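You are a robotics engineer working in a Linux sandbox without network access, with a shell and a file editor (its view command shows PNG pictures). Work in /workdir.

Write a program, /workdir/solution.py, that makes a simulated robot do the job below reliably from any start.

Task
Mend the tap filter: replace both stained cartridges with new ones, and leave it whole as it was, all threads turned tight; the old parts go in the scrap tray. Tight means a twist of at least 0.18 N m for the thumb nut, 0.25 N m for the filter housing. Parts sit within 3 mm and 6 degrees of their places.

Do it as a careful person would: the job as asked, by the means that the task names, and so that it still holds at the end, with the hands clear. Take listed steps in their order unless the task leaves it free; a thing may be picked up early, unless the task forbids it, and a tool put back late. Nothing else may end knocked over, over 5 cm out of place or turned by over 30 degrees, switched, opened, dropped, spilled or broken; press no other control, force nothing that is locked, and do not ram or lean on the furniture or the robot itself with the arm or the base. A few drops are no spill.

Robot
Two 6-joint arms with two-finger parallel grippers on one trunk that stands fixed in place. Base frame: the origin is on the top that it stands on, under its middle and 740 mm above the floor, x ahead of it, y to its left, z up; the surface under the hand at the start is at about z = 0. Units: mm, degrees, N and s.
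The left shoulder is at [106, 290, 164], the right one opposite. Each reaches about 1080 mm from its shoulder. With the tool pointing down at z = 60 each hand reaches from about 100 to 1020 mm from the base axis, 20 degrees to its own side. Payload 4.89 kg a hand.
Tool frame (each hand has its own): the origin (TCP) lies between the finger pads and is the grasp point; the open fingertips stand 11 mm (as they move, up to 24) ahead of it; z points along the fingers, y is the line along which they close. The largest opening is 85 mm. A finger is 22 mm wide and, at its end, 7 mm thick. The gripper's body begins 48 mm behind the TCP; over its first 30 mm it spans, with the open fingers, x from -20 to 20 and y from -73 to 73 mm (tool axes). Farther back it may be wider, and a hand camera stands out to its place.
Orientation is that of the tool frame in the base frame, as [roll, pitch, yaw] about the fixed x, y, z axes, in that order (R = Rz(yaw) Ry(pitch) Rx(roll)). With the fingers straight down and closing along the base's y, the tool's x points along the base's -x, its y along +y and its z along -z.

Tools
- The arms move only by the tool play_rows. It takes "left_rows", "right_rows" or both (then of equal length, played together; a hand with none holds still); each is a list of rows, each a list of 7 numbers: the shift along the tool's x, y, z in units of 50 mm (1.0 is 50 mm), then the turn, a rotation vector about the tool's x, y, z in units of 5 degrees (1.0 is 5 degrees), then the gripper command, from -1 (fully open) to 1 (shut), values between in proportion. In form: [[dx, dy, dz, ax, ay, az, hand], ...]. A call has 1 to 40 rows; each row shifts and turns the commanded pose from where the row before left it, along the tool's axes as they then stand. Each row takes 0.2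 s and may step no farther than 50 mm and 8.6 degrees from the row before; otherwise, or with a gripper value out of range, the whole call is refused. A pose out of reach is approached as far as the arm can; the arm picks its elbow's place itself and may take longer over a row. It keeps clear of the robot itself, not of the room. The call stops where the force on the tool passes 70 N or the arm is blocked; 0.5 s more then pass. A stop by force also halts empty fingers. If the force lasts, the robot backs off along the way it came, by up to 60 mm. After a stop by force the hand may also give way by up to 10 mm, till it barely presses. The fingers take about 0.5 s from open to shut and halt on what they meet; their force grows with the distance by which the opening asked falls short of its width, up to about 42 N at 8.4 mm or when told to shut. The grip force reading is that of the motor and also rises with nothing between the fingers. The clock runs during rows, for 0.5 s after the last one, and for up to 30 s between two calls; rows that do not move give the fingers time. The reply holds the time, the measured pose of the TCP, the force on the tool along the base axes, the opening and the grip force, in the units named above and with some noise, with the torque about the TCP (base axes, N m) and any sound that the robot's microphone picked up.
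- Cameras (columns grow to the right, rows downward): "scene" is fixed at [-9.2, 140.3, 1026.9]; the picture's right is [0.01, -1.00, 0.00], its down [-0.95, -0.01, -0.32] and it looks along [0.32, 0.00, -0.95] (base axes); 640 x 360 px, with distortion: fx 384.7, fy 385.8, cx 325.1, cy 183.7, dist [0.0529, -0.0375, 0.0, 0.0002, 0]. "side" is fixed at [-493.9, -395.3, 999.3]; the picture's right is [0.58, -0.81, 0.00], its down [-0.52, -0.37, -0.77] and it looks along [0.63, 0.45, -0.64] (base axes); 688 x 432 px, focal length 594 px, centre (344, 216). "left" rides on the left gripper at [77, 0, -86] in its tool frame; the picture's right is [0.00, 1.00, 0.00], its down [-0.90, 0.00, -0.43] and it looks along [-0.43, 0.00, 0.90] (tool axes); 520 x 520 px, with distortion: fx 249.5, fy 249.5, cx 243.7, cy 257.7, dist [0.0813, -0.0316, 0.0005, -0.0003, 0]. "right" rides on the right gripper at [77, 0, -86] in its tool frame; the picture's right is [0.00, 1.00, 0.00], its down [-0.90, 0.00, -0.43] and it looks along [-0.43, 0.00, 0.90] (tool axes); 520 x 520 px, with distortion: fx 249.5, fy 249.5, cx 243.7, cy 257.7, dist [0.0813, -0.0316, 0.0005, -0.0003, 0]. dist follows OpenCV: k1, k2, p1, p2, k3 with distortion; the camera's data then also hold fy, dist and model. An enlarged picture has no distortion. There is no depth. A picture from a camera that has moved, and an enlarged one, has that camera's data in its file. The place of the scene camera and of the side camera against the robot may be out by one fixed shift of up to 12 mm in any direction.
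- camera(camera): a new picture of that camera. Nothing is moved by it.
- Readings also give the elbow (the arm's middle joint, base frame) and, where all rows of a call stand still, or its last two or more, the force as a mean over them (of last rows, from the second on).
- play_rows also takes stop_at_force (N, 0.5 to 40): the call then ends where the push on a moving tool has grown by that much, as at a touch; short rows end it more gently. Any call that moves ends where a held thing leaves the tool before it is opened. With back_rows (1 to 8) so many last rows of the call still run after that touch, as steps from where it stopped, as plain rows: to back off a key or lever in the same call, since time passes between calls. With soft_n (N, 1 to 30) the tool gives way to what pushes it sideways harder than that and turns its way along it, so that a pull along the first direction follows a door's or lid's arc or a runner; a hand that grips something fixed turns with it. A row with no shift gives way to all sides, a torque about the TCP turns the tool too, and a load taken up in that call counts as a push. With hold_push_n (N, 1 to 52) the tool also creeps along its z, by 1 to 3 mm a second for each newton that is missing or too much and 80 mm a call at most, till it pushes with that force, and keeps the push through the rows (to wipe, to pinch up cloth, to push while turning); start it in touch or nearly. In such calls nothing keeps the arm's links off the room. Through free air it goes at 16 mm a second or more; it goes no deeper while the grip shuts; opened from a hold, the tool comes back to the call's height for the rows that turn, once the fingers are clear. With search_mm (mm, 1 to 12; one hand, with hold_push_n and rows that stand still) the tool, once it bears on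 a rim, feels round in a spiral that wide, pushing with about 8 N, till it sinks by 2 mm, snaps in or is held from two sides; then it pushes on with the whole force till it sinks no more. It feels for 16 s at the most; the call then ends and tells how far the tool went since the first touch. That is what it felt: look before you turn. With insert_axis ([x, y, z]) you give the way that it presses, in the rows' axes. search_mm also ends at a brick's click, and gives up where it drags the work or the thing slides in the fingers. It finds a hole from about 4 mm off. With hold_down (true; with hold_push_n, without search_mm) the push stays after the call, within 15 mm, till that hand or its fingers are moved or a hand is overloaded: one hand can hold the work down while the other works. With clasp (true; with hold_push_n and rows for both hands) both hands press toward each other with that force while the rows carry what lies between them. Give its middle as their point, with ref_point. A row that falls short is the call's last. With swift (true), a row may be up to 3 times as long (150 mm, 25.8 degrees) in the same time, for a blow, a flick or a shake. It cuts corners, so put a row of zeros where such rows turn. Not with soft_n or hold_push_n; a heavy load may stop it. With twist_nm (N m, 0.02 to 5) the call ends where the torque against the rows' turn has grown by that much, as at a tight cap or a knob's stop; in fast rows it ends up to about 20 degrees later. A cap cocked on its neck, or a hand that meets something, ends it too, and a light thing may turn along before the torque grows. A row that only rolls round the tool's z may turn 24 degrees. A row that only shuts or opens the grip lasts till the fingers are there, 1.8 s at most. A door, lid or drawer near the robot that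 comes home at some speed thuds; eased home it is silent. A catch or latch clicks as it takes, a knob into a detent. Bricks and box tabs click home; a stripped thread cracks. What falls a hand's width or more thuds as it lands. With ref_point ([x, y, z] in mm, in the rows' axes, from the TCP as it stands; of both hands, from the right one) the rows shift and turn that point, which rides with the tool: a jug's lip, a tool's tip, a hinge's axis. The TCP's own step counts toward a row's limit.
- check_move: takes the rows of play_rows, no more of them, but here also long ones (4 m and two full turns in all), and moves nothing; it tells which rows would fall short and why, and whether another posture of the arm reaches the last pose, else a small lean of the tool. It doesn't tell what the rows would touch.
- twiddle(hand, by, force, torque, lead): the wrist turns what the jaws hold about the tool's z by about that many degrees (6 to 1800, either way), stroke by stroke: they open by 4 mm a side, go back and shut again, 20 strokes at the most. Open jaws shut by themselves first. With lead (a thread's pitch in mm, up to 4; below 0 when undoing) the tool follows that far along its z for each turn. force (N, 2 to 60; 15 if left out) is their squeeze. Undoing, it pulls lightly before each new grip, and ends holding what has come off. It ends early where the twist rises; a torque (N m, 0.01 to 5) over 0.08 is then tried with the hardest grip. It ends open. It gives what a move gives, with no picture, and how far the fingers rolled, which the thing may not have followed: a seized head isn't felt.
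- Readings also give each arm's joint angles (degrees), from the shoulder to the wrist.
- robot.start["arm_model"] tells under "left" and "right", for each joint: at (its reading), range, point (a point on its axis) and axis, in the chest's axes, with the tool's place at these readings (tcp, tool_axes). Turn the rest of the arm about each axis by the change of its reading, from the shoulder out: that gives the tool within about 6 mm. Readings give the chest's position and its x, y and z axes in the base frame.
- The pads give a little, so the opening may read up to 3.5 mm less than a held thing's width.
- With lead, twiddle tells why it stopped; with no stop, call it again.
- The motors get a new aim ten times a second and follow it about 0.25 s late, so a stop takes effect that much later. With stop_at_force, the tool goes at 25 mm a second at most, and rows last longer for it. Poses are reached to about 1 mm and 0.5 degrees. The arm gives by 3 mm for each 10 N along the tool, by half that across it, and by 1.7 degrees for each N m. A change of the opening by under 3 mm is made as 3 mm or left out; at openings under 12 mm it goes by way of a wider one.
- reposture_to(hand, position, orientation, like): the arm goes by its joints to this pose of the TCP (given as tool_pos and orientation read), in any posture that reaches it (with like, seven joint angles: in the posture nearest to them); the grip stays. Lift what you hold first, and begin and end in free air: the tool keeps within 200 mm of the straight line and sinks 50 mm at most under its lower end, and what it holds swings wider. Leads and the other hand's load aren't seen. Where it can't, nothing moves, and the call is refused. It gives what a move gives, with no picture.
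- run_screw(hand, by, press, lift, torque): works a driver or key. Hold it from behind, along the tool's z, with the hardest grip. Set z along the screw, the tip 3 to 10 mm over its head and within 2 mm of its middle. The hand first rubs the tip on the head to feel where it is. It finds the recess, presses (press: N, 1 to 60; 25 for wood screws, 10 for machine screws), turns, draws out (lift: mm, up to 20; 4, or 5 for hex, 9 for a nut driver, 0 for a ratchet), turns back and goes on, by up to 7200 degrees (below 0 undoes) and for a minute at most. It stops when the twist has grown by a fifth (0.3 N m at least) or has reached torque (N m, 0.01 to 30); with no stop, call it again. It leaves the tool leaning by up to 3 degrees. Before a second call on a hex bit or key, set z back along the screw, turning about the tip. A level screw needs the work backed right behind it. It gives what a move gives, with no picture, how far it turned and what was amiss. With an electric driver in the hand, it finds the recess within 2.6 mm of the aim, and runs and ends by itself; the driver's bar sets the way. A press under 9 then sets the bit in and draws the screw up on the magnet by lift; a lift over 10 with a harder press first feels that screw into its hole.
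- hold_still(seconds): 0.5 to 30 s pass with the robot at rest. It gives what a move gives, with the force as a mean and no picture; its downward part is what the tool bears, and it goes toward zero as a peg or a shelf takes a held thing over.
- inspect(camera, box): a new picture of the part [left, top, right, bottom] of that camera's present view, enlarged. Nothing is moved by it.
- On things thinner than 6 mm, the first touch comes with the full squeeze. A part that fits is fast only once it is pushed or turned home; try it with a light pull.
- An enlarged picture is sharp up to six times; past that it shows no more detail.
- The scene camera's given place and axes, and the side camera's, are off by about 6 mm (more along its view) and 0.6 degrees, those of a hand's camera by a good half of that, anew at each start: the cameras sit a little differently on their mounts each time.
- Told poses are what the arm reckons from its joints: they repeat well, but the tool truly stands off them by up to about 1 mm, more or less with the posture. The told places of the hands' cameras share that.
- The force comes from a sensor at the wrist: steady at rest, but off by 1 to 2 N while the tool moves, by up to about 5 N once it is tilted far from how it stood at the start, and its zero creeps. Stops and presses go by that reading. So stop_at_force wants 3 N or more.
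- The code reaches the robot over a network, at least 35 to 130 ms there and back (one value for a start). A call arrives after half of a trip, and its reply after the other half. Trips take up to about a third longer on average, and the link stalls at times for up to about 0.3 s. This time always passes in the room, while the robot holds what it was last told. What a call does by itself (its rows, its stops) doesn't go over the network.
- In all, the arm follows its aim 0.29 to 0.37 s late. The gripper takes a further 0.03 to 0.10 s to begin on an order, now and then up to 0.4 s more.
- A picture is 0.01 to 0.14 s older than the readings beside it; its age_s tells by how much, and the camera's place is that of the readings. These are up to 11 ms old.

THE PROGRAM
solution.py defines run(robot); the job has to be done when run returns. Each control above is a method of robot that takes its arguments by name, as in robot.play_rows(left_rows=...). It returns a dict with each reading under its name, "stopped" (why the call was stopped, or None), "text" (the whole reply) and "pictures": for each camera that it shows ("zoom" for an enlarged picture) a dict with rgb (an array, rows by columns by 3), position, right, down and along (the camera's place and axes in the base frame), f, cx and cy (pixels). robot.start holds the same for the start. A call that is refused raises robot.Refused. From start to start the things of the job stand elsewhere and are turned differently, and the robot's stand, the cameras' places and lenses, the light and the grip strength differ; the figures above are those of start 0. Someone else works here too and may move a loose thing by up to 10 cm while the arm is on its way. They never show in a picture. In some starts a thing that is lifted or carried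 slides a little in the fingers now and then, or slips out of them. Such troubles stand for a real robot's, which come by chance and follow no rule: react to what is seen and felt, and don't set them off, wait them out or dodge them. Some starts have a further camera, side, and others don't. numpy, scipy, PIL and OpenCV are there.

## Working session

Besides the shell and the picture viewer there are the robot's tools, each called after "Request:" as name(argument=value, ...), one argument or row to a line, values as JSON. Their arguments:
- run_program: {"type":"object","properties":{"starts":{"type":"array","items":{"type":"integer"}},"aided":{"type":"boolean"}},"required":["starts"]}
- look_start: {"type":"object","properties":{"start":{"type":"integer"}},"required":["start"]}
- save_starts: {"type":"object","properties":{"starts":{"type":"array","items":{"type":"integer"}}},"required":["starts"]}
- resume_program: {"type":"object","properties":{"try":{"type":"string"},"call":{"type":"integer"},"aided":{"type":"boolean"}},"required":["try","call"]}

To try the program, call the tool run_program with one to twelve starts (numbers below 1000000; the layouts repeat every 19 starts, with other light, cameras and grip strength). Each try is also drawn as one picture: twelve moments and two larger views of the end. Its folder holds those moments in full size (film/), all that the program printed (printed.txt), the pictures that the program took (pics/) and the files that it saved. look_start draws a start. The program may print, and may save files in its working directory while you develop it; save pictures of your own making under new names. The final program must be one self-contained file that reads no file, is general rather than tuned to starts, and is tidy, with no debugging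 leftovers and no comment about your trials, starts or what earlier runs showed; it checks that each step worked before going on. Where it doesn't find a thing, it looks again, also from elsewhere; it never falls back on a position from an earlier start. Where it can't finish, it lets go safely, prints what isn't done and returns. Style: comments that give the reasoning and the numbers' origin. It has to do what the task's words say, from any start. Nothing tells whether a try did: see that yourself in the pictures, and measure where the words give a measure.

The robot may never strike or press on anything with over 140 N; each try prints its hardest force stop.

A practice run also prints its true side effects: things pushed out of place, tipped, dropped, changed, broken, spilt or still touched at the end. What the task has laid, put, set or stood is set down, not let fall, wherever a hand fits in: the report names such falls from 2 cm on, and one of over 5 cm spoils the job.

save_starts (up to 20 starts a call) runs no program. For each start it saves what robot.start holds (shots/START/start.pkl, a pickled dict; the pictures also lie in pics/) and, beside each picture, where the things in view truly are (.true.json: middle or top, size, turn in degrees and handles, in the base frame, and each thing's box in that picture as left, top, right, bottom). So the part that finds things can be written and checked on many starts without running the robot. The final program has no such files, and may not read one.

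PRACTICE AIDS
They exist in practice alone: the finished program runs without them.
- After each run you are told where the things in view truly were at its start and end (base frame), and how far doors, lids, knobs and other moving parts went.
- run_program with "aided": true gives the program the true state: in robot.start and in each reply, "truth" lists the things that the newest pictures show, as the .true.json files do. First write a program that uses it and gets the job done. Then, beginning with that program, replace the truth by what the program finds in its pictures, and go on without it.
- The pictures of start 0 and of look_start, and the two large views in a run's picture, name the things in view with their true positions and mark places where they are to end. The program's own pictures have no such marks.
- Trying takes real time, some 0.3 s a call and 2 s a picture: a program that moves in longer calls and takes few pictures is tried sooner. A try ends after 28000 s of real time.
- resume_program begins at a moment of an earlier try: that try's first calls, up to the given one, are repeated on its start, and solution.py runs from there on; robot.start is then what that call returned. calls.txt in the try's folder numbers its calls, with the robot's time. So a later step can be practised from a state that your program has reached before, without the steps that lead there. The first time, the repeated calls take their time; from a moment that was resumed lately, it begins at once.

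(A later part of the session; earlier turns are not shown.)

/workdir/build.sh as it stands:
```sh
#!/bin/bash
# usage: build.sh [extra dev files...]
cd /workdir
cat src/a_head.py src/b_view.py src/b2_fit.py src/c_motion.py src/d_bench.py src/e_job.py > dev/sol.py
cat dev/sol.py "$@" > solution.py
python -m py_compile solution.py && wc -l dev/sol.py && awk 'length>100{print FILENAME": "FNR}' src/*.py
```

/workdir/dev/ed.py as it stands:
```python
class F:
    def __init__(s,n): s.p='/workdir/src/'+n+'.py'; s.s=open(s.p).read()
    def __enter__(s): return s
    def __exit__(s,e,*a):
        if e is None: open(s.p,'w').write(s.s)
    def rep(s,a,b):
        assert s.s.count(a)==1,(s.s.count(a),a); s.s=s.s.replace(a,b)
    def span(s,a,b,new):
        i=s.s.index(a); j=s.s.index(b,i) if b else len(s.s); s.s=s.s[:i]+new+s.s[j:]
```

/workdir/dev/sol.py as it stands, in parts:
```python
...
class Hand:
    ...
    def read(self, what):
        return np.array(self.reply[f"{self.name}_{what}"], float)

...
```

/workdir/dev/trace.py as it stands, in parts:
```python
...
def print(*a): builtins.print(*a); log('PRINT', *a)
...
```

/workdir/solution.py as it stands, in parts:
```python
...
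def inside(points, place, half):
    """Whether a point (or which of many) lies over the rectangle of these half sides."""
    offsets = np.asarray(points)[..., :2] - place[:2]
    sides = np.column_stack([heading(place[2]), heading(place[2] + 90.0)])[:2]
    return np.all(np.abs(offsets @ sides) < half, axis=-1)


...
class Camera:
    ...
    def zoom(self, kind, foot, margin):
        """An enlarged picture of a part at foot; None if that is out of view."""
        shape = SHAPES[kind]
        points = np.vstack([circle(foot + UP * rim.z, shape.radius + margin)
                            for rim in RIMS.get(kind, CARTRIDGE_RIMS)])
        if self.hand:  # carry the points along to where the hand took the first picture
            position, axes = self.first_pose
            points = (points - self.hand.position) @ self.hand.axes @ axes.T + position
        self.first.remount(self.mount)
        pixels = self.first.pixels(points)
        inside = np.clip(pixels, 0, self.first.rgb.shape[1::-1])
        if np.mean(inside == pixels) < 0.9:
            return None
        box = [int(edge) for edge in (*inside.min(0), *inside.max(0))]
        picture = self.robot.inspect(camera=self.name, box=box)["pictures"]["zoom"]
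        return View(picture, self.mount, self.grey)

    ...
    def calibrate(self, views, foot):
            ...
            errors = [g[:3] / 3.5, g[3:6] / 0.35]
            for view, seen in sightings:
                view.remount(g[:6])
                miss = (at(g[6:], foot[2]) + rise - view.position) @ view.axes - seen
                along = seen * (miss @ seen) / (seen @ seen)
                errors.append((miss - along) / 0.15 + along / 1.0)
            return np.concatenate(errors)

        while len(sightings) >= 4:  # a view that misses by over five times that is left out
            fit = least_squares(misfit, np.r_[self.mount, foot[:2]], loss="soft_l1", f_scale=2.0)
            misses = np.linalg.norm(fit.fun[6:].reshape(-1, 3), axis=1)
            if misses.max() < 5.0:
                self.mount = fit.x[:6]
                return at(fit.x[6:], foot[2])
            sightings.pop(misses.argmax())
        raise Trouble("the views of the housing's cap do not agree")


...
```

```bash
cd /workdir && sed -n 860,1270p solution.py
```

```text
                return -np.inf
            balls = self.hand.balls(pose)
            if loaded:  # thick balls round its underside, as it may slide down
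                rim = circle(self.hand.hold.foot(pose), self.hand.load.shape.radius - 6.0, 8)
                balls = np.vstack([balls, np.column_stack([rim, np.full(8, 12.0)])])
            centres, radii = balls[:, :3], balls[:, 3]
            reach = np.minimum.reduce([
                self.tree.query(centres, distance_upper_bound=120.0)[0],
                (cdist(centres, self.balls[:, :3]) - self.balls[:, 3]).min(1),
                np.where(radii > 15.0, centres[:, 2] - self.floor, np.inf),
                *(distance - centres @ direction for direction, distance in self.walls)])
            least = min(least, ((reach - radii) / (2.25 + 0.15 * radii)).min())
            if least < 0.0:
                break
        return least


class Bench:
    """The robot and its map of the table."""

    def __init__(self, robot):
        self.robot = robot
        self.worker, self.helper = Hand(robot, "right"), Hand(robot, "left")
        self.fixed = [Camera(robot, name) for name in ("scene", "side")
                      if name in robot.start["pictures"]]
        # Where the rod's axis meets the table; until it is seen, the middle of the room
        # between the arms.
        self.axis = np.array([220.0, 0.0, 0.0])
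        self.table = self.plate = self.tray = self.leaflet = None  # places: (x, y, yaw)
        self.parts, self.walls = [], []

    @property
    def z(self):
        return self.axis[2]

    def other(self, hand):
        return self.helper if hand is self.worker else self.worker

    def on_rod(self, foot):
        return apart(foot, self.axis) < 10.0

    def floor(self, xy):
        """The foot of a part that stands at xy."""
        if self.tray is not None and inside(xy, self.tray, TRAY_HALF):
            return at(xy, self.z + TRAY_FLOOR)
        return at(xy, self.z + PLATE_TOP * inside(xy, self.plate, PLATE_HALF))

    # Obstacles and ways round them.

    def things(self, without=None, rod=True):
        """Points on all that stands on the table, but for one part and, if asked, the rod."""
        clouds = [drum(self.axis, BASE_RADIUS, THREADS["housing"].foot)]
        if rod:
            clouds += [drum(self.axis, 28.0, SEAT_Z), drum(self.axis, 22.0, STUD_TOP_Z + 3.0)]
        clouds += [drum(part.foot, part.shape.radius, part.shape.height) for part in self.parts
                   if part is not without and not part.lost and (rod or not self.on_rod(part.foot))]
        if self.plate is not None:
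            ends = placed([(x * (FITTING_REACH - 12.0), 0, 0) for x in (-1, 1)], self.plate, self.z)
            clouds += [drum(end, 15.0, FITTING_TOP) for end in ends]
        if self.tray is not None:
            rim = placed(TRAY_CORNERS[:4], self.tray, self.z)
            wall = np.linspace(rim, np.roll(rim, 1, 0), 30).reshape(-1, 3)
            clouds += [wall - UP * down for down in np.arange(0.0, TRAY_HEIGHT, 6.0)]
        if self.leaflet is not None:  # drawn 10 mm larger: that is how well it is known
            outward = np.sign(LEAFLET_CORNERS - [148.0, 0.0, 0.0])
            edges = placed(LEAFLET_CORNERS + 10.0 * outward, self.leaflet, self.z)
            lines = np.linspace(edges[0::2], edges[1::2], 45)
            clouds.append(np.linspace(lines[:, :2], lines[:, 1:], 32).reshape(-1, 3))
        return np.vstack(clouds)

    def obstacles(self, hand, without=None, rod=True):
        robot = np.vstack([MAST, self.other(hand).body()])
        # An arm may start nearer to a wall than it would go itself; it then goes no nearer.
        own = hand.balls(hand.aim)
        walls = [(direction, max(distance, *(own[:, :3] @ direction + 1.15 * own[:, 3] + 3.0)))
                 for direction, distance in self.walls]
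        return Obstacles(hand, self.things(without, rod), robot, self.z, walls)

    def travel(self, hand, goal, then=None):
        """Go up, across and down to goal by the shortest clear way, if there is one
        and the arm can go on from there to then. True if it went."""
        start, obstacles = hand.aim, self.obstacles(hand, hand.load)
        aside = heading(bearing(goal.p - start.p) + 90.0)
        top = max(start.p[2], goal.p[2])
        ways = sorted(product((0, 40, 90, 140, 220, 320, -100, -200), (0, -80, 80, -160, 160)),
                      key=lambda way: abs(way[0]) + 0.6 * abs(way[1]))
        refusals = 0
        for wanted in (2.0, 1.0):
            for up, bend in ways:
                a, b = (end.at_height(max(end.p[2], top + up)) for end in (start, goal))
                middle = a.toward(b, 0.5)
                across = [a, middle._replace(p=middle.p + bend * aside), b] if bend else [a, b]
                poses = [pose for u, v in zip(across, across[1:]) for pose in steps(u, v, 15, 15)]
                ends = obstacles.room([a, b], bool(hand.load))
                if obstacles.room(poses, bool(hand.load)) < np.clip(0.9 * ends, 1.0, wanted):
                    continue
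                if hand.can_follow([*across, goal, then or goal]):
                    hand.move(*across, goal)
                    return True
                refusals += 1
                if refusals == 4:
                    return False
        return False

    def stations(self, hand, part, foot, holds, rise):
        """The (hold, pose) with which the hand can come down by rise on a part at foot.

        First come those with an earlier hold, with more room and with less to turn.
        """
        obstacles = self.obstacles(hand, part, rod=not self.on_rod(foot))
        options = []
        for rank, hold in enumerate(holds):
            for yaw in hand.aim.yaw + np.arange(0.0, 360.0, 10.0):
                low = hand.pose(*hold.pose(foot, yaw))
                room = obstacles.room([low] + steps(low, low.raised(rise), 25.0, 90.0))
                if room >= 1.0 and abs(hand.roll(low)) < ROLL_LIMIT - 5.0:
                    cost = 2.0 * rank - min(room, 3.0) + abs(low.yaw - hand.aim.yaw) / 200.0
                    options.append((cost, hold, low))
        return [option[1:] for option in sorted(options, key=lambda option: option[0])]

    def go_over(self, hand, part, foot, holds, rise):
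        """Bring the hand rise above a part at foot. Gives the hold chosen, or None."""
        options = self.stations(hand, part, foot, holds, rise)
        while options:
            hold, low = options[0]
            if self.travel(hand, low.raised(rise), then=low):
                return hold
            options = [(h, pose) for h, pose in options
                       if h is not hold or abs(pose.yaw - low.yaw) > 15.0]
        return None

    def roll_range(self, hand):
        """The yaws between which the upright hand can roll where it stands on the filter."""
        obstacles, aim = self.obstacles(hand, rod=False), hand.aim
        ends = []
        for limit in (-ROLL_LIMIT, ROLL_LIMIT):
            clear = [aim]
            for pose in steps(aim, aim._replace(yaw=aim.yaw - hand.roll(aim) + limit), 1.0, 15.0):
                if obstacles.room([pose, pose.raised(-10.0)]) < 1.0:
                    break
                clear.append(pose)
            while len(clear) > 1 and not hand.can_follow([clear[-1]]):
                clear.pop()
            ends.append(clear[-1].yaw)
        if ends[1] - ends[0] < 60.0:
            raise Trouble("there is no room to turn the hand")
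        return ends

    def park(self, hand, *work):
        """Take a hand high up, to where its arm is least in the way of work at the filter,
        between the arms and at these points."""
        work = np.array([point[:2] for point in (self.axis, (200, -150), (200, 150), *work)])
        weights = np.r_[1.0, 0.2, 0.2, np.ones(len(work) - 3)]

        def cost(pose):  # the other arm's wrist reaches 170 mm off its tool's axis
            balls = hand.balls(pose)
            gaps = (cdist(work, balls[:, :2]) - balls[:, 3]).min(1)
            return weights @ np.minimum(gaps - 200.0, 0.0) ** 2 + 8.0 * apart(pose.p, hand.aim.p)

        points = [at(hand.base, HIGH_Z) + out * heading(angle)
                  for out in (320.0, 420.0, 520.0) for angle in range(-75, 76, 15)]
        poses = [Pose(point, hand.neutral_yaw(point), 0.0)  # off the table, nothing is mapped
                 for point in points if inside(point, self.table, TABLE_HALF)]
        obstacles = self.obstacles(hand)
        poses = [pose for pose in poses if obstacles.room([pose]) > 2.0]
        for pose in sorted(poses + [hand.aim.at_height(HIGH_Z)], key=cost):
            if np.linalg.norm(hand.aim.p - pose.p) < 5.0 or self.travel(hand, pose):
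                return
        raise Trouble(f"the {hand.name} hand cannot get out of the way")

    def free_spots(self, hand, part):
        """Places to set a part down: near the filter, with room for a hand all round."""
        x, y = np.meshgrid(*(np.arange(80.0 - half, half - 80.0, 10.0) for half in TABLE_HALF))
        spots = placed(np.column_stack([x.flat, y.flat, 0 * x.ravel()]), self.table, self.z)
        points = self.things(part)
        tall = points[points[:, 2] > self.z + 60.0]

        def gap(cloud):
            return cKDTree(cloud[:, :2]).query(spots[:, :2])[0] - part.shape.radius

        # The open fingers need 45 mm beside a low thing and the knuckles 85 beside a tall
        # one. The wrist needs more, counted from the middle of the mast or the other arm.
        # A shoulder sweeps 210 mm round its base, and the cameras look ahead of the robot.
        slack = [gap(points) - (85.0 if part.shape.height > 60.0 else 45.0), gap(tall) - 85.0,
                 gap(MAST) - 130.0, gap(self.other(hand).body()) - 150.0,
                 gap(np.array([self.worker.base, self.helper.base])) - 260.0, spots[:, 0] - 60.0]
        cost = np.linalg.norm(spots - self.axis, axis=1) - 10.0 * np.minimum(slack, 0.0).sum(0)
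        cost[(gap(points) < 25.0) | inside(spots, self.tray, TRAY_HALF)
             | inside(spots, self.plate, PLATE_HALF + part.shape.radius + 10.0)] = np.inf
        for _ in range(16):
            best = spots[cost.argmin()]
            yield best
            cost[np.linalg.norm(spots - best, axis=1) < 60.0] = np.inf

    # Looking.

    def look(self, camera):
        table = np.array([circle(self.axis, radius, 60) for radius in range(95, 260, 15)])
        return camera.wide(table, np.vstack([MAST, self.worker.body(), self.helper.body()]))

    def views(self, near):
        """(camera, view) from one place after another: first with no move, then with the
        working hand above near, above the room between the arms, and out of the way."""
        hand = self.worker
        for camera in [hand.camera] + self.fixed:
            yield camera, self.look(camera)
        self.park(self.helper)
        lookouts = [] if near is None else [at(near, 260.0), at(near, HIGH_Z)]
        lookouts += [np.array([260.0, y, HIGH_Z]) for y in (0.0, 180.0, -180.0)]
        for point in lookouts:
            for roll in sorted((-120.0, 0.0, 120.0), key=lambda r: abs(r - hand.roll(hand.aim))):
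                pose = Pose(point, hand.neutral_yaw(point) + roll, 0.0)
                if self.obstacles(hand).room([pose]) > 2.0 and self.travel(hand, pose):
                    yield hand.camera, self.look(hand.camera)
        self.park(hand)
        for camera in self.fixed + [hand.camera, self.helper.camera]:
            yield camera, self.look(camera)

    def without_known(self, view, part):
        """The view with all things of the map hidden, but for that part."""
        known = self.things(part)
        view.hide(np.column_stack([known, np.full(len(known), 3.0)]))
        return view

    def find(self, part, thorough=False):
        """Look for a part until a camera has measured it, on the rod or anywhere else.

        One view alone can take a toppled part for a standing one. So a thorough search,
        like one that finds it standing nowhere, takes what most views agree on.
        """
        part.lying, views, sightings = None, [], []
        for camera, view in self.views(part.foot):
            # Only the calibrated camera tells one level of the stack from the next.
            if part.seat is not None and camera is self.worker.camera:
                seen = camera.measure(part.kind, part.rest, reach=6, least=0.55)
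                if seen is not None and apart(seen, self.axis) < 3.0:
                    part.foot, part.lost = part.rest, False
                    return
            views.append(self.without_known(view, part))
            for top in blobs(view, part.kind, self.z + part.shape.height, part.shape.radius)[:3]:
                seen = camera.measure(part.kind, self.floor(top))
                if seen is not None and not thorough:
                    part.foot, part.lost = seen, False
                    return
                sightings.append((seen, False))
        sightings += [(see_lying(view, part.kind, self.z), True) for view in views]
        sightings = [(place, lies) for place, lies in sightings if place is not None]
        if not sightings:
            raise Trouble(f"the {part} is nowhere to be seen")
        # An outline fits more easily than rims do, so it counts for half.
        place, lies = max(sightings, key=lambda a: (0.5 if a[1] else 1.0) * sum(
            max(25.0 - apart(a[0], b[0]), 0.0) for b in sightings if a[1] == b[1]))
        part.foot, part.lying, part.lost = self.floor(place), place if lies else None, False

    def find_tray(self):
        for _, view in self.views(self.axis if self.tray is None else self.tray):
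            place = see_tray(view, self.z, self.tray)
            if place is not None:
                self.tray = place
                return
        raise Trouble("the scrap tray is nowhere to be seen")

    def refresh(self):
        """Find anew whatever the scene camera shows to be gone from its place."""
        view = self.look(self.fixed[0])
        tray = see_tray(view, self.z, self.tray)
        if tray is not None and apart(tray, self.tray) > 20.0:
            self.find_tray()
        for part in self.parts:
            top = part.foot + UP * part.shape.height
            in_view = view.sample(circle(top, 35.0)[None], view.shown).all()
            if in_view and part.lying is None and not self.on_rod(top):
                patches = blobs(view, part.kind, top[2], part.shape.radius)
                if all(apart(patch, top) > 20.0 for patch in patches):
                    self.find(part)


# ---------------------------------------------------------------------------
# The job
# ---------------------------------------------------------------------------

TOUCH = 4.0    # the force reading is off by up to 2 N while the tool moves
LEEWAY = 14.0  # the fingers open this much wider than a part to pass it
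TILT = 30.0    # with this lean the palm passes beside the stud
ATTEMPTS = 8


class Mender(Bench):
    """The steps of the job. Each raises Trouble unless it is seen or felt to have worked."""

    def __init__(self, robot):
        super().__init__(robot)
        self.to_do = ["open the filter", "take the stained cartridges out",
                      "stack the cartridges", "tighten the nut", "tighten the housing",
                      "see the old cartridges lie in the tray"]

    # Getting to know the bench.

    def map_room(self):
        """Find the table, the leaflet and the walls, with all cameras where they are."""
        hands = self.worker, self.helper
        views = [self.look(camera) for camera in self.fixed + [hand.camera for hand in hands]]
        self.table = see_table(views, self.axis)
        self.leaflet = see_leaflet(views, self.table, self.z)
        # The leaflet has its back to the wall, and no wall is where the robot is.
        backward = 0.0 if self.leaflet is None else self.leaflet[2]
        self.table[2] += 180.0 * (abs(wrap(self.table[2] - backward)) > 90.0)
        body = np.vstack([hand.body() for hand in hands])
        self.walls = []
        for angle, distance in WALLS:
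            direction = heading(self.table[2] + angle)
            distance += at(self.table, 0.0) @ direction - 20.0  # 20 mm: how well it is known
            if (body[:, :3] @ direction).max() < distance:
                self.walls.append((direction, distance))

    def survey(self):
        """Find the filter and what stands round it, and choose the hand to work with."""
        self.map_room()
        self.park(self.helper)
        self.park(self.worker)
        if self.leaflet is None:
            self.map_room()
        camera, overview, housing = self.find_filter()
        self.park(self.helper)
        self.park(self.worker)
        if self.ease(self.helper, housing) > self.ease(self.worker, housing):
            self.worker, self.helper = self.helper, self.worker

        rough = self.axis
        views = self.measure_filter(housing)
        if not camera.hand:  # the cap's true place shows how far that camera is out
            camera.mount[:3] += (self.axis - rough) @ overview.axes
            overview.remount(camera.mount)
        views.append(overview)
        leaflet = see_leaflet(views, self.table, self.z)
        self.leaflet = self.leaflet if leaflet is None else leaflet

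        # The brass fittings, of the nut's colour, show which way the plate lies.
        rays = np.array([circle(self.axis + UP * 25.0, r, 180) for r in (48.0, 53.0, 58.0)])
        brass = sum(coloured("nut", view.sample(rays)).sum(0) for view in views)
        double_angle = np.angle(brass @ np.exp(2j * np.radians(np.arange(0, 360, 2))), deg=True)
        self.plate = np.array([*self.axis[:2], double_angle / 2])
        self.find_tray()
        return housing

    def find_filter(self):
        """The camera and view that show the housing's blue cap, and the housing."""
        shape, height = SHAPES["housing"], THREADS["housing"].foot
        scene = self.fixed[0]
        for camera, view in chain([(scene, self.look(scene))], self.views(None)):
            for top in blobs(view, "housing", self.z + height + shape.height, shape.radius)[:3]:
                foot = camera.measure("housing", top - UP * shape.height)
                if foot is not None:
                    self.axis = foot - UP * height
                    self.parts = [Part("housing", foot, foot)]
                    return camera, view, self.parts[0]
        raise Trouble("the filter is nowhere to be seen")

    def ease(self, hand, housing):
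        """How well a hand can work at the filter: with how many yaws it fits there, and
        how near that is to the middle of its reach."""
        fits = self.stations(hand, housing, housing.foot, self.holds(housing), 100.0)
        return len(fits) - abs(apart(hand.base, self.axis) - 560.0) / 40.0

    def measure_filter(self, housing):
        """Get the table's height by touch, and the rod's axis and the hand camera's mount
        from views of the cap all round. Gives the wide views taken on the way."""
        hand, height = self.worker, housing.thread.foot
        if not self.go_over(hand, housing, housing.foot, self.holds(housing), 70.0):
            raise Trouble("the hand cannot get to the filter")
        # Its height may still be 10 mm out, so that its rim fits only roughly.
        foot = hand.camera.measure("housing", housing.foot, reach=36, least=0.2)
        if foot is None:
            raise Trouble("the hand's camera does not show the housing")

        hand.opening = 0.0
        on_cap = hand.aim._replace(p=foot + UP * (housing.shape.height + tip_reach(0.0)))
        hand.move(on_cap.at_height(hand.aim.p[2]), on_cap.raised(15.0))
        if not hand.feel(on_cap.raised(-25.0), TOUCH, 8.0):
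            raise Trouble("the fingers did not meet the housing's cap")
        foot[2] += hand.position[2] - on_cap.p[2]

        hand.move(hand.aim.raised(22.0))
        hand.opening = 85.0
        low, high = self.roll_range(hand)
        zooms, views = [], []
        for rise, shares in ((0.0, (0.09, 0.36, 0.64, 0.91)), (100.0, (0.86, 0.5, 0.14))):
            hand.move(hand.aim.raised(rise))
            for share in shares:
                hand.spin(low + share * (high - low))
                hand.move(hand.aim)
                if rise or not zooms:
                    views.append(self.look(hand.camera))
                zooms.append(hand.camera.zoom("housing", foot, 16.0))
        housing.foot = housing.seat = hand.camera.calibrate(zooms, foot)
        self.axis = housing.foot - UP * height
        for view in views:
            view.remount(hand.camera.mount)
        return views[1:]

    def top_cartridge(self, level):
        """Look at the cartridge that lies on top of the stack, to tell its kind."""
        hand, foot = self.worker, self.axis + UP * (SEAT_Z + level * CARTRIDGE.height)
        self.park(self.helper)
        hand.opening = CARTRIDGE.width + LEEWAY
        some = Part("new", foot, foot)
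        if not self.go_over(hand, some, foot, self.holds(some), self.z + CLEAR_Z - foot[2]):
            raise Trouble("the hand cannot get over it")
        for yaw in (hand.aim.yaw, hand.aim.yaw - 25.0, hand.aim.yaw + 25.0):
            if yaw == hand.aim.yaw or self.travel(hand, hand.aim._replace(yaw=yaw)):
                view = hand.camera.zoom("new", foot, 10.0)
```

```bash
cd /workdir && sed -n 1270,1660p solution.py
```

```text
                view = hand.camera.zoom("new", foot, 10.0)
                kind = next((k for k in CARTRIDGES if face_share(view, k, foot) > 0.5), "new")
                if hand.camera.measure(kind, foot, reach=3) is not None:
                    return Part(kind, foot, foot)
        raise Trouble(f"cartridge {level + 1} cannot be made out")

    # Taking and putting down.

    def holds(self, part, anywhere=False):
        """The holds that suit a part's seat, or any place on the table; the best first."""
        shape = part.shape
        upright, tilted = (Hold.on(shape, tilt, shape.tips) for tilt in (0.0, TILT))
        if anywhere:
            return [upright, tilted, Hold.on(shape, 50.0, shape.tips)]
        if part.thread:
            return [upright]
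        # An upright palm has to stay 1.5 mm over the stud. That leaves little of the
        # lowest cartridge between the fingers, so it is better taken with a lean.
        tips = self.z + STUD_TOP_Z + 1.5 - PALM - tip_reach(shape.width) - part.seat[2]
        return [upright, tilted] if tips < shape.tips else [tilted, Hold.on(shape, 0.0, tips)]

    def take(self, hand, part, holds):
        """Grip a part and, if it is on the filter, get it off. False if out of reach."""
        self.park(self.other(hand), part.foot)
        shape, mounted = part.shape, self.on_rod(part.foot)
        hand.opening = shape.width + LEEWAY
        beside = shape.height - shape.tips  # how far the fingers come down beside it
        rise = beside + 35.0
        if mounted:
            rise = max(rise, self.z + CLEAR_Z - part.foot[2] - shape.tips)
        for _ in range(3):
            hold = self.go_over(hand, part, part.foot, holds, rise)
            if hold is None:
                return False
            if hand is self.helper:
                self.look(hand.camera)  # for the table's grey
            seen = hand.camera.measure(part.kind, part.foot, reach=3 if mounted else 16)
            if seen is None:
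                raise Trouble("it is not where it was last seen")
            miss = apart(seen, part.foot)
            if not mounted:
                part.foot = seen
            if miss < 4.0:
                break

        low = hold.pose(part.foot, hand.aim.yaw)
        hand.move(low.raised(rise), low.raised(beside + 8.0))
        if hand.feel(low, TOUCH + 1.0):
            raise Trouble("the fingers met something on their way down")
        if not mounted:  # a last look, from close by: it may have been moved meanwhile
            seen = hand.camera.measure(part.kind, part.foot, reach=3, held=True)
            if seen is None:
                raise Trouble("it is not between the fingers")
            part.foot = seen
            hand.move(hold.pose(seen, hand.aim.yaw))
        self.shut_on(hand, part)
        if mounted and part.thread:
            self.unscrew(hand, part)
        hand.load, hand.hold = part, hold
        if mounted and hand.feel(hold.pose(self.axis + UP * CLEAR_Z, hand.aim.yaw), 3 * TOUCH):
            raise Trouble("it catches on the rod")
        return True

    def shut_on(self, hand, part):
        hand.grip(0.0)
        if not hand.holds(part):
            raise Trouble(f"the fingers shut to {hand.width:.1f} mm, which is not its width")

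    def release(self, hand, part, rise):
        """Let go of a part that is borne, rise, and see that it stands where it was put."""
        hand.load = None
        hand.grip(part.shape.width + LEEWAY)
        hand.move(hand.aim.raised(rise))
        mounted = self.on_rod(part.foot)
        # The camera looks down at a slant, so a part that sits too high seems off the rod.
        seen = hand.camera.measure(part.kind, part.foot, reach=6)
        if seen is None or (mounted and apart(seen, part.foot) > 2.0):
            raise Trouble("it does not sit where it was put")
        if not mounted:
            part.foot = seen

    def set_down(self, hand, foot):
        """Lower the load to foot until it is borne. The way is felt from 18 mm up, farther
        than a part can slide in the fingers."""
        low = hand.hold.pose(foot, hand.aim.yaw)
        hand.move(low.raised(18.0))
        if not hand.feel(low.raised(-6.0), TOUCH, 10.0):
            raise Trouble("nothing bears it where it was to stand")
        hand.load.foot = foot
        self.release(hand, hand.load, 55.0)

    def set_aside(self, hand):
        for spot in self.free_spots(hand, hand.load):
            if self.go_over(hand, hand.load, spot, [hand.hold], 30.0):
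                self.set_down(hand, spot)
                return
        raise Trouble("there is no free place for it")

    def take_lying(self, hand, part):
        """Grip a toppled part so that a quarter turn about the line on which the fingers
        close brings it upright. False if out of reach."""
        shape, rise = part.shape, 170.0  # at that height it swings clear of the filter
        self.park(self.other(hand), part.foot)
        hand.opening = shape.width + 1.5 * LEEWAY
        if not self.go_over(hand, part, part.foot + UP * (rise - shape.tips),
                            self.holds(part, anywhere=True), 1.0):
            return False
        view = self.without_known(self.look(hand.camera), part)
        place = see_lying(view, part.kind, part.foot[2], part.lying)
        if place is None:
            raise Trouble("it does not lie where it was seen")

        # A grip is the hand's tilt at which the part would be upright, and the end taken for
        # its top. Where the table limits the tilt, the part tips the rest of the way itself.
        if part.kind == "housing":
            grips, most = product((50.0, -40.0, 70.0, -70.0, 90.0, -85.0), [place[2]]), 85.0
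        else:
            grips, most = product((90.0, 70.0), [place[2], place[2] + 180.0]), 50.0
        obstacles = self.obstacles(hand, part)
        for tilt, top in grips:
            hold = Hold.on(shape, tilt, shape.tips)._replace(tilt=np.clip(tilt, -72.0, most))
            foot = self.floor(place) + UP * shape.radius - heading(top) * shape.height / 2
            before = hold._replace(tilt=tilt - np.copysign(90.0, tilt))
            low = hand.pose(*before.pose(foot, top + 180.0 * (tilt < 0)))
            if (obstacles.room(steps(low.raised(rise), low, 15.0, 90.0)) >= 1.0
                    and any(self.stations(hand, part, spot, [hold], 30.0)
                            for spot in self.free_spots(hand, part))
                    and self.travel(hand, low.raised(rise), then=low)):
                hand.move(low.raised(shape.radius + 25.0))
                if hand.feel(low, TOUCH + 1.0):
                    raise Trouble("the fingers met something on their way down")
                self.shut_on(hand, part)
                hand.load, hand.hold, part.lying = part, hold, None
                hand.move(low.raised(rise))
                return True
        return False

    def stand_up(self, part):
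        for hand in (self.worker, self.helper):
            if self.take_lying(hand, part):
                self.set_aside(hand)
                return
        raise Trouble(f"the {part} lies on its side where neither hand can take it")

    def in_tray(self, part):
        return inside(part.foot, self.tray, TRAY_HALF - 15.0)

    def lay_in_tray(self, hand):
        """Set the load down in the emptier half of the tray. False if out of reach."""
        part = hand.load
        for _ in range(4):
            others = [other.foot for other in self.parts if other is not part]
            spots = placed([(x, 0.0, TRAY_FLOOR) for x in (-30.0, 30.0, -45.0, 45.0)],
                           self.tray, self.z)
            spots = [spot for spot in spots if all(apart(spot, foot) > 46.0 for foot in others)]
            spot = next((s for s in spots if self.go_over(hand, part, s, [hand.hold], 70.0)), None)
            if spot is None:
                return False
            before = self.tray
            self.find_tray()
            if apart(self.tray, before) < 9.0 and abs(wrap(2 * (self.tray[2] - before[2]))) < 16.0:
                if apart(hand.hold.foot(hand.aim), spot) < 1.0:
                    self.set_down(hand, spot)
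                    return True
        raise Trouble("the tray does not stay where it was seen")

    def lower_on_rod(self, hand, part):
        """Bring the load down over the rod until it rests on the stack or on its thread."""
        over = self.axis + UP * CLEAR_Z
        if not self.go_over(hand, part, part.rest, [hand.hold], over[2] - part.rest[2]):
            raise Trouble("there is no way to the filter")

        # It may have slid in the fingers. The camera looks along them at a slant, so a
        # slide along them shows as one across them too.
        expected = hand.position + hand.axes @ hand.hold.offset
        seen = hand.camera.measure(part.kind, expected, [hand.axes[:, 0]], reach=9, held=True)
        if seen is None or np.linalg.norm(seen - expected) > 2.0:
            raise Trouble("it has shifted in the fingers")

        z = hand.hold.pose(part.rest, hand.aim.yaw).p[2]
        hand.move(hand.hold.pose(self.axis + UP * (STUD_TOP_Z + 8.0), hand.aim.yaw))
        for _ in range(3):
            near, past = (hand.aim.at_height(min(z + dz, hand.aim.p[2])) for dz in (7.0, -5.0))
            if not (hand.feel(near, TOUCH + 2.0) or hand.feel(past, TOUCH, 6.0)):
                raise Trouble("nothing bears it on the filter")
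            if hand.position[2] < z + 3.0:  # on the stud's end, the nut is 4.5 mm too high
                part.foot = part.rest
                return
            hand.search()  # it has caught on the rod, which leaves it only 0.7 mm of play
            hand.play([hand.aim.raised(3.0)] * 2)
        raise Trouble("it does not go down to its place")

    # Threads. Both are right-handed: a rising yaw undoes them. The wrist turns them in
    # strokes as long as it has room for, and follows their pitch.

    def regrip(self, hand, part, yaw):
        hand.grip(part.shape.width + 10.0)
        hand.spin(yaw)
        hand.trim()
        self.shut_on(hand, part)

    def unscrew(self, hand, part):
        """Undo a gripped part until it comes away under a light pull."""
        low, high = self.roll_range(hand)
        spare = 0.0
        while spare < 4.0:
            turns = (high - hand.aim.yaw) / 360.0
            hand.spin(high, part.thread.pitch * turns)
            spare += max(turns - part.turns, 0.0)
            part.turns = max(part.turns - turns, 0.0)
            if spare > 0.1:
                start = hand.aim
                if not hand.feel(start.raised(5.0), 7.0, 6.0):
                    return
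                hand.play([start])
            self.regrip(hand, part, low)
        raise Trouble("it does not come off its thread")

    def screw(self, hand, part):
        """Run a part that rests on its thread down, and tighten it."""
        thread, hold = part.thread, self.holds(part)[0]
        low, high = self.roll_range(hand)
        hand.load = None
        # Fast strokes end short of the seat, which is a hard stop. Where the thread first
        # bites is known to half a turn only.
        fast = thread.turns - 0.6
        while part.turns < fast - 0.01:
            if part.turns or hand.aim.yaw < low + 1.0:
                self.regrip(hand, part, high)
            turns = min((hand.aim.yaw - low) / 360.0, fast - part.turns)
            yaw = hand.aim.yaw
            bound = hand.spin(yaw - 360.0 * turns, -thread.pitch * turns, twist_nm=0.4)
            part.turns += (yaw - hand.aim.yaw) / 360.0
            if bound and part.turns < thread.turns - 1.0:
                raise Trouble("it binds on its thread")
            if bound:
                break

        # Short strokes with a lighter squeeze find the seat, and end at the twist asked.
        hand.grip(part.shape.width + 10.0)
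        hand.spin((low + high) / 2)
        hand.move(hold.pose(part.rest, hand.aim.yaw))
        for _ in range(3):
            hand.reply = self.robot.twiddle(hand=hand.name, by=720, force=30, lead=thread.pitch,
                                            torque=thread.twist)
            hand.resync()
            if "rose to the torque" in (hand.reply["stopped"] or ""):
                part.turns, part.foot, part.fitted = thread.turns, part.seat, True
                print(f"The {part} is tightened to {thread.twist} N m.")
                return
        raise Trouble("it turns on without getting tight")

    # Whole steps, which can be begun anew from wherever the part is found.

    def remove(self, part):
        """Take a part that is to be used again off the filter."""
        if self.on_rod(part.foot):
            if not self.take(self.worker, part, self.holds(part)):
                raise Trouble("the hand cannot get at it")
            self.set_aside(self.worker)

    def discard(self, part):
        for hand in (self.worker, self.helper):
            if self.take(hand, part, self.holds(part, anywhere=not self.on_rod(part.foot))):
                if self.lay_in_tray(hand):
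                    return
                self.set_aside(hand)
        raise Trouble("neither hand can bring it to the tray")

    def fit(self, part):
        """Put a part in its place on the filter."""
        if self.on_rod(part.foot) and (part.fitted or not part.thread):
            return  # a second look has shown it there
        hand = self.worker
        hand.opening = part.shape.width + LEEWAY
        holds = [hold for hold in self.holds(part)
                 if self.stations(hand, part, part.seat, [hold], 100.0)]
        if not self.take(hand, part, holds[:1] if part.seat[2] < self.z + 60.0 else holds):
            for passer in (self.worker, self.helper):
                if self.take(passer, part, self.holds(part, anywhere=True)):
                    self.set_aside(passer)
                    break
            if not self.take(hand, part, holds):
                raise Trouble("neither hand can get at it")
        self.lower_on_rod(hand, part)
        if part.thread:
            self.screw(hand, part)
        tips = part.seat[2] + part.shape.tips
        self.release(hand, part, max(self.z + CLEAR_Z - tips, 55.0))

    def let_go(self):
        """Leave both hands empty and in free air; what they still hold is set down."""
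        for hand in (self.worker, self.helper):
            part = hand.load
            if part:
                part.foot = hand.hold.foot(hand.aim)
            if not (part and hand.holds(part)):
                hand.load = None
                hand.grip(min(max(hand.opening, hand.width + 10.0), 85.0))
            clear = self.z + CLEAR_Z + 25.0 + (part.shape.tips if hand.load else 20.0)
            if hand.aim.p[2] < clear:
                hand.feel(hand.aim.at_height(clear), 5 * TOUCH)
            if hand.load:
                self.set_aside(hand)

    def insist(self, what, step):
        """Do step(attempt); after trouble, clear the hands and do it again."""
        for attempt in range(ATTEMPTS):
            try:
                if attempt:
                    self.let_go()
                return step(attempt)
            except Trouble as trouble:
                print(f"Trouble with the {what}: {trouble}")
        raise Trouble(f"gave up on the {what}")

    def persist(self, step, part):
        """Do step(part), beginning it again from wherever the part is found after trouble."""

        def look_and_do(attempt):
            if attempt:
                part.lost = True
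                self.find(part, thorough=attempt % 2 == 0)
            self.refresh()
            for other in self.parts:
                scrapped = other.kind == "stained" and self.in_tray(other)
                if other.lying is not None and not scrapped:
                    self.stand_up(other)
            step(part)

        self.insist(part, look_and_do)

    def mend(self):
        housing = self.insist("survey", lambda _: self.survey())
        spares = []
        for _ in range(2):  # nothing is opened before the new cartridges are in sight
            spares.append(Part("new", self.axis))
            self.find(spares[-1])
            self.parts.append(spares[-1])

        self.persist(self.remove, housing)
        seat = self.axis + UP * THREADS["nut"].foot
        nut = Part("nut", seat, seat)
        self.parts.append(nut)
        self.persist(self.remove, nut)
        self.to_do.pop(0)

        stack, scrap = [], []
        for level in reversed(range(LEVELS)):
            part = self.insist("stack", lambda _: self.top_cartridge(level))
            self.parts.append(part)
            if part.kind == "stained":
                self.persist(self.discard, part)
                scrap.append(part)
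                part = spares.pop()
                part.seat = scrap[-1].seat
            else:
                self.persist(self.remove, part)
            stack.insert(0, part)
            if not spares:
                break
        self.to_do.pop(0)

        for parts in (stack, [nut], [housing]):
            for part in parts:
                self.persist(self.fit, part)
            self.to_do.pop(0)

        self.park(self.worker)
        self.refresh()
        for part in scrap:
            if not self.in_tray(part):
                self.persist(self.discard, part)
        self.to_do.pop(0)


def run(robot):
    mender = Mender(robot)
    try:
        mender.mend()
        print("The filter is mended, and the old cartridges lie in the tray.")
    except (Trouble, robot.Refused) as trouble:
        print(f"Stopped: {trouble}. Not done: {'; '.join(mender.to_do)}.")
    try:
        mender.let_go()
    except (Trouble, robot.Refused) as trouble:
        print(f"The hands could not be cleared: {trouble}.")
```

```bash
cd /workdir/dev && cat > /tmp/e1.py <<'EOF'
from ed import F
with F('b2_fit') as f:
    f.rep("""        inside = np.clip(pixels, 0, self.first.rgb.shape[1::-1])
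        if np.mean(inside == pixels) < 0.9:
            return None
        box = [int(edge) for edge in (*inside.min(0), *inside.max(0))]
""","""        framed = np.clip(pixels, 0, self.first.rgb.shape[1::-1])
        if np.mean(framed == pixels) < 0.9:
            return None
        box = [int(edge) for edge in (*framed.min(0), *framed.max(0))]
""")
    f.rep("""        while len(sightings) >= 4:  # a view that misses by over five times that is left out
""","""        while len(sightings) >= 4:  # a view that misses by five times its scatter is left out
""")
EOF
PYTHONPATH=. python /tmp/e1.py; cd ..; ./build.sh; python -m pyflakes solution.py 2>&1 | head; ls; ls dev | head -80; cat dev/trace.py
```

```text
1656 dev/sol.py
python3.13: No module named pyflakes
__pycache__
build.sh
dev
pics
runs
shots
solution.py
src
start0
collect.py
common.py
e0.py
e1.py
e2.py
ed.py
m1.png
m2.png
mock.py
mont.py
mounts.pkl
rep.py
show.py
sol.py
sol_old.py
t1.py
t10.py
t11.py
t12.py
t13.py
t14.py
t15.py
t16.py
t17.py
t18.py
t19.py
t2.py
t20.py
t21.py
t22.py
t23.py
t24.py
t25.py
t26.py
t27.py
t28.py
t29.py
t3.py
t30.py
t31.py
t32.py
t33.py
t34.py
t4.py
t5.py
t6.py
t7.py
t8.py
t9.py
trace.py
x_topple.py
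xlib.py


# ---- development tracing (not part of the final program) ----
import builtins, functools, pickle, time, traceback
_f = open('out.txt', 'w'); _S = dict(t=0.0, d=0, truth=[]); _FITS = []
np.set_printoptions(precision=1, suppress=True, linewidth=200)
def log(*a): builtins.print(f"{_S['t']:7.1f}", ' ' * _S['d'], *a, file=_f, flush=True)
def print(*a): builtins.print(*a); log('PRINT', *a)
def _s(x):
    if isinstance(x, Pose): return f"({x.p} y{x.yaw:.0f} t{x.tilt:.0f})"
    if isinstance(x, Hold): return f"hold{x.tilt:.0f}"
    if isinstance(x, (Hand, Camera)): return x.name
    if isinstance(x, (list, tuple)): return '[' + ','.join(_s(y) for y in x[:3]) + ']'
    if isinstance(x, float): return f"{x:.2f}"
    if isinstance(x, (Bench, View)): return ''
    return str(x).replace('\n', '')[:60]
def _trace(cls, name, enter=False):
    fn = getattr(cls, name)
    @functools.wraps(fn)
    def w(*a, **k):
        head = name + ' ' + ' '.join(_s(x) for x in a[:4])
        if enter: log(head)
        _S['d'] += 1
        try: r = fn(*a, **k)
        finally: _S['d'] -= 1
        if not enter: log(head, '->', _s(r), _S.pop('q', ''), a[0].position if name == 'feel' else '')
        return r
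    setattr(cls, name, w)
for n in ('remove discard fit take set_aside lay_in_tray lower_on_rod unscrew screw let_go find stand_up').split():
    if hasattr(Mender, n): _trace(Mender, n, True)
for n in 'travel roll_range ease'.split(): _trace(Mender, n)
for n in 'measure calibrate'.split(): _trace(Camera, n)
for n in 'feel search'.split(): _trace(Hand, n)
_fit = fit_rims
def fit_rims(view, kind, foot, ways, reach, held=False):
    r = _fit(view, kind, foot, ways, reach, held)
    _S['q'] = f"d={r[0]-foot} q={r[1]:.2f} face={face_share(view, kind, r[0]):.2f} ways={len(ways)} held={held} call={_S.get('n')}"
    _FITS.append(dict(call=_S.get('n'),kind=kind,foot=np.array(foot),ways=np.array(ways),reach=reach,held=held,position=view.position,axes=view.axes,grey=view.picture['rgb'].mean((0,1))/view.rgb.mean((0,1)),res=r)); pickle.dump(_FITS,open('fits.pkl','wb'))
    return r
_st = see_tray
def see_tray(*a):
    r = _st(*a); log('tray', r); return r
_sl = see_leaflet
def see_leaflet(*a):
    r = _sl(*a); log('leaflet', r); return r
class _Robot:
    def __init__(s, r): s.r = r; s.start = r.start; s.Refused = r.Refused
    def __getattr__(s, n):
        def call(**k):
            rep = getattr(s.r, n)(**k); _S['t'] = rep.get('time', _S['t']); _S['n'] = _S.get('n', 0) + 1
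            if rep.get('truth'): _S['truth'] = rep['truth']
            st = rep.get('stopped')
            if n=='twiddle' or 'search_mm' in k: log('TEXT',[l[:200] for l in rep['text'].split('\n') if not l.startswith(('left','right','chest','time'))])
            if st and 'as was asked' not in st: log('STOP', n, st)
            for l in rep['text'].split('\n'):
                if l.startswith('heard'): log('HEARD', l)
            if n == 'check_move' and 'every row' not in rep['text']: log('CHECK', rep['text'][:150].replace('\n', ' '))
            return rep
        return call
_run = run
def run(robot):
    try: _run(_Robot(robot))
    except Exception: log(traceback.format_exc()); raise
    log('END cpu', time.process_time())
```

View /workdir/start0/pics/000_side.png

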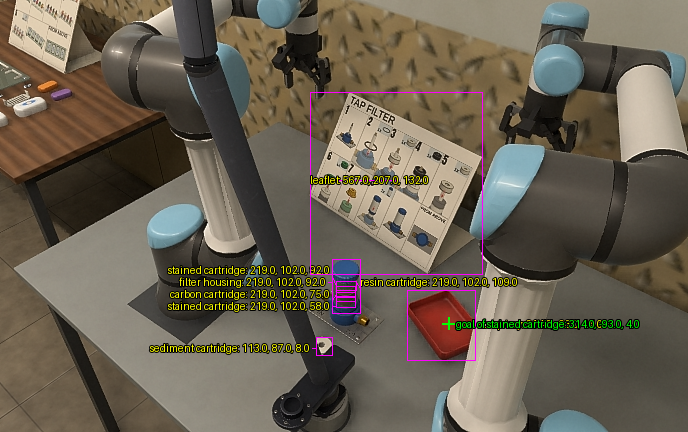

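```bash
cd /workdir/dev && cat > /tmp/e2.py <<'EOF'
from ed import F
with F('e_job') as f:
    f.rep("""    except (Trouble, robot.Refused) as trouble:
        print(f"Stopped: {trouble}. Not done""","""    except Exception as trouble:  # whatever it is, the hands have to let go safely
        print(f"Stopped: {trouble}. Not done""")
EOF
PYTHONPATH=. python /tmp/e2.py; cd ..; ./build.sh dev/trace.py
python - <<'EOF'
import ast,re,collections
src=open('/workdir/dev/sol.py').read()
t=ast.parse(src)
defs=set()
for n in ast.walk(t):
    if isinstance(n,(ast.FunctionDef,ast.ClassDef)): defs.add(n.name)
for n in t.body:
    if isinstance(n,ast.Assign):
        for x in ast.walk(n.targets[0]):
            if isinstance(x,ast.Name): defs.add(x.id)
    if isinstance(n,(ast.Import,ast.ImportFrom)):
        for a in n.names: defs.add(a.asname or a.name)
uses=collections.Counter()
for n in ast.walk(t):
    if isinstance(n,ast.Name) and isinstance(n.ctx,ast.Load): uses[n.id]+=1
    if isinstance(n,ast.Attribute) and isinstance(n.ctx,ast.Load): uses[n.attr]+=1
print([d for d in defs if not uses[d]])
for f in ast.walk(t):
    if isinstance(f,ast.FunctionDef):
        st={n.id for n in ast.walk(f) if isinstance(n,ast.Name) and isinstance(n.ctx,ast.Store)}|{a.arg for a in f.args.args}
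        ld={n.id for n in ast.walk(f) if isinstance(n,ast.Name) and isinstance(n.ctx,ast.Load)}
        u=st-ld-{'_'}
        if u: print(f.name,u)
attrs={n.attr for n in ast.walk(t) if isinstance(n,ast.Attribute) and isinstance(n.ctx,ast.Store)}
print([a for a in attrs if not uses[a]])
EOF
```

```text
1656 dev/sol.py
['run', '__str__']
shut_on {'self'}
[]
```

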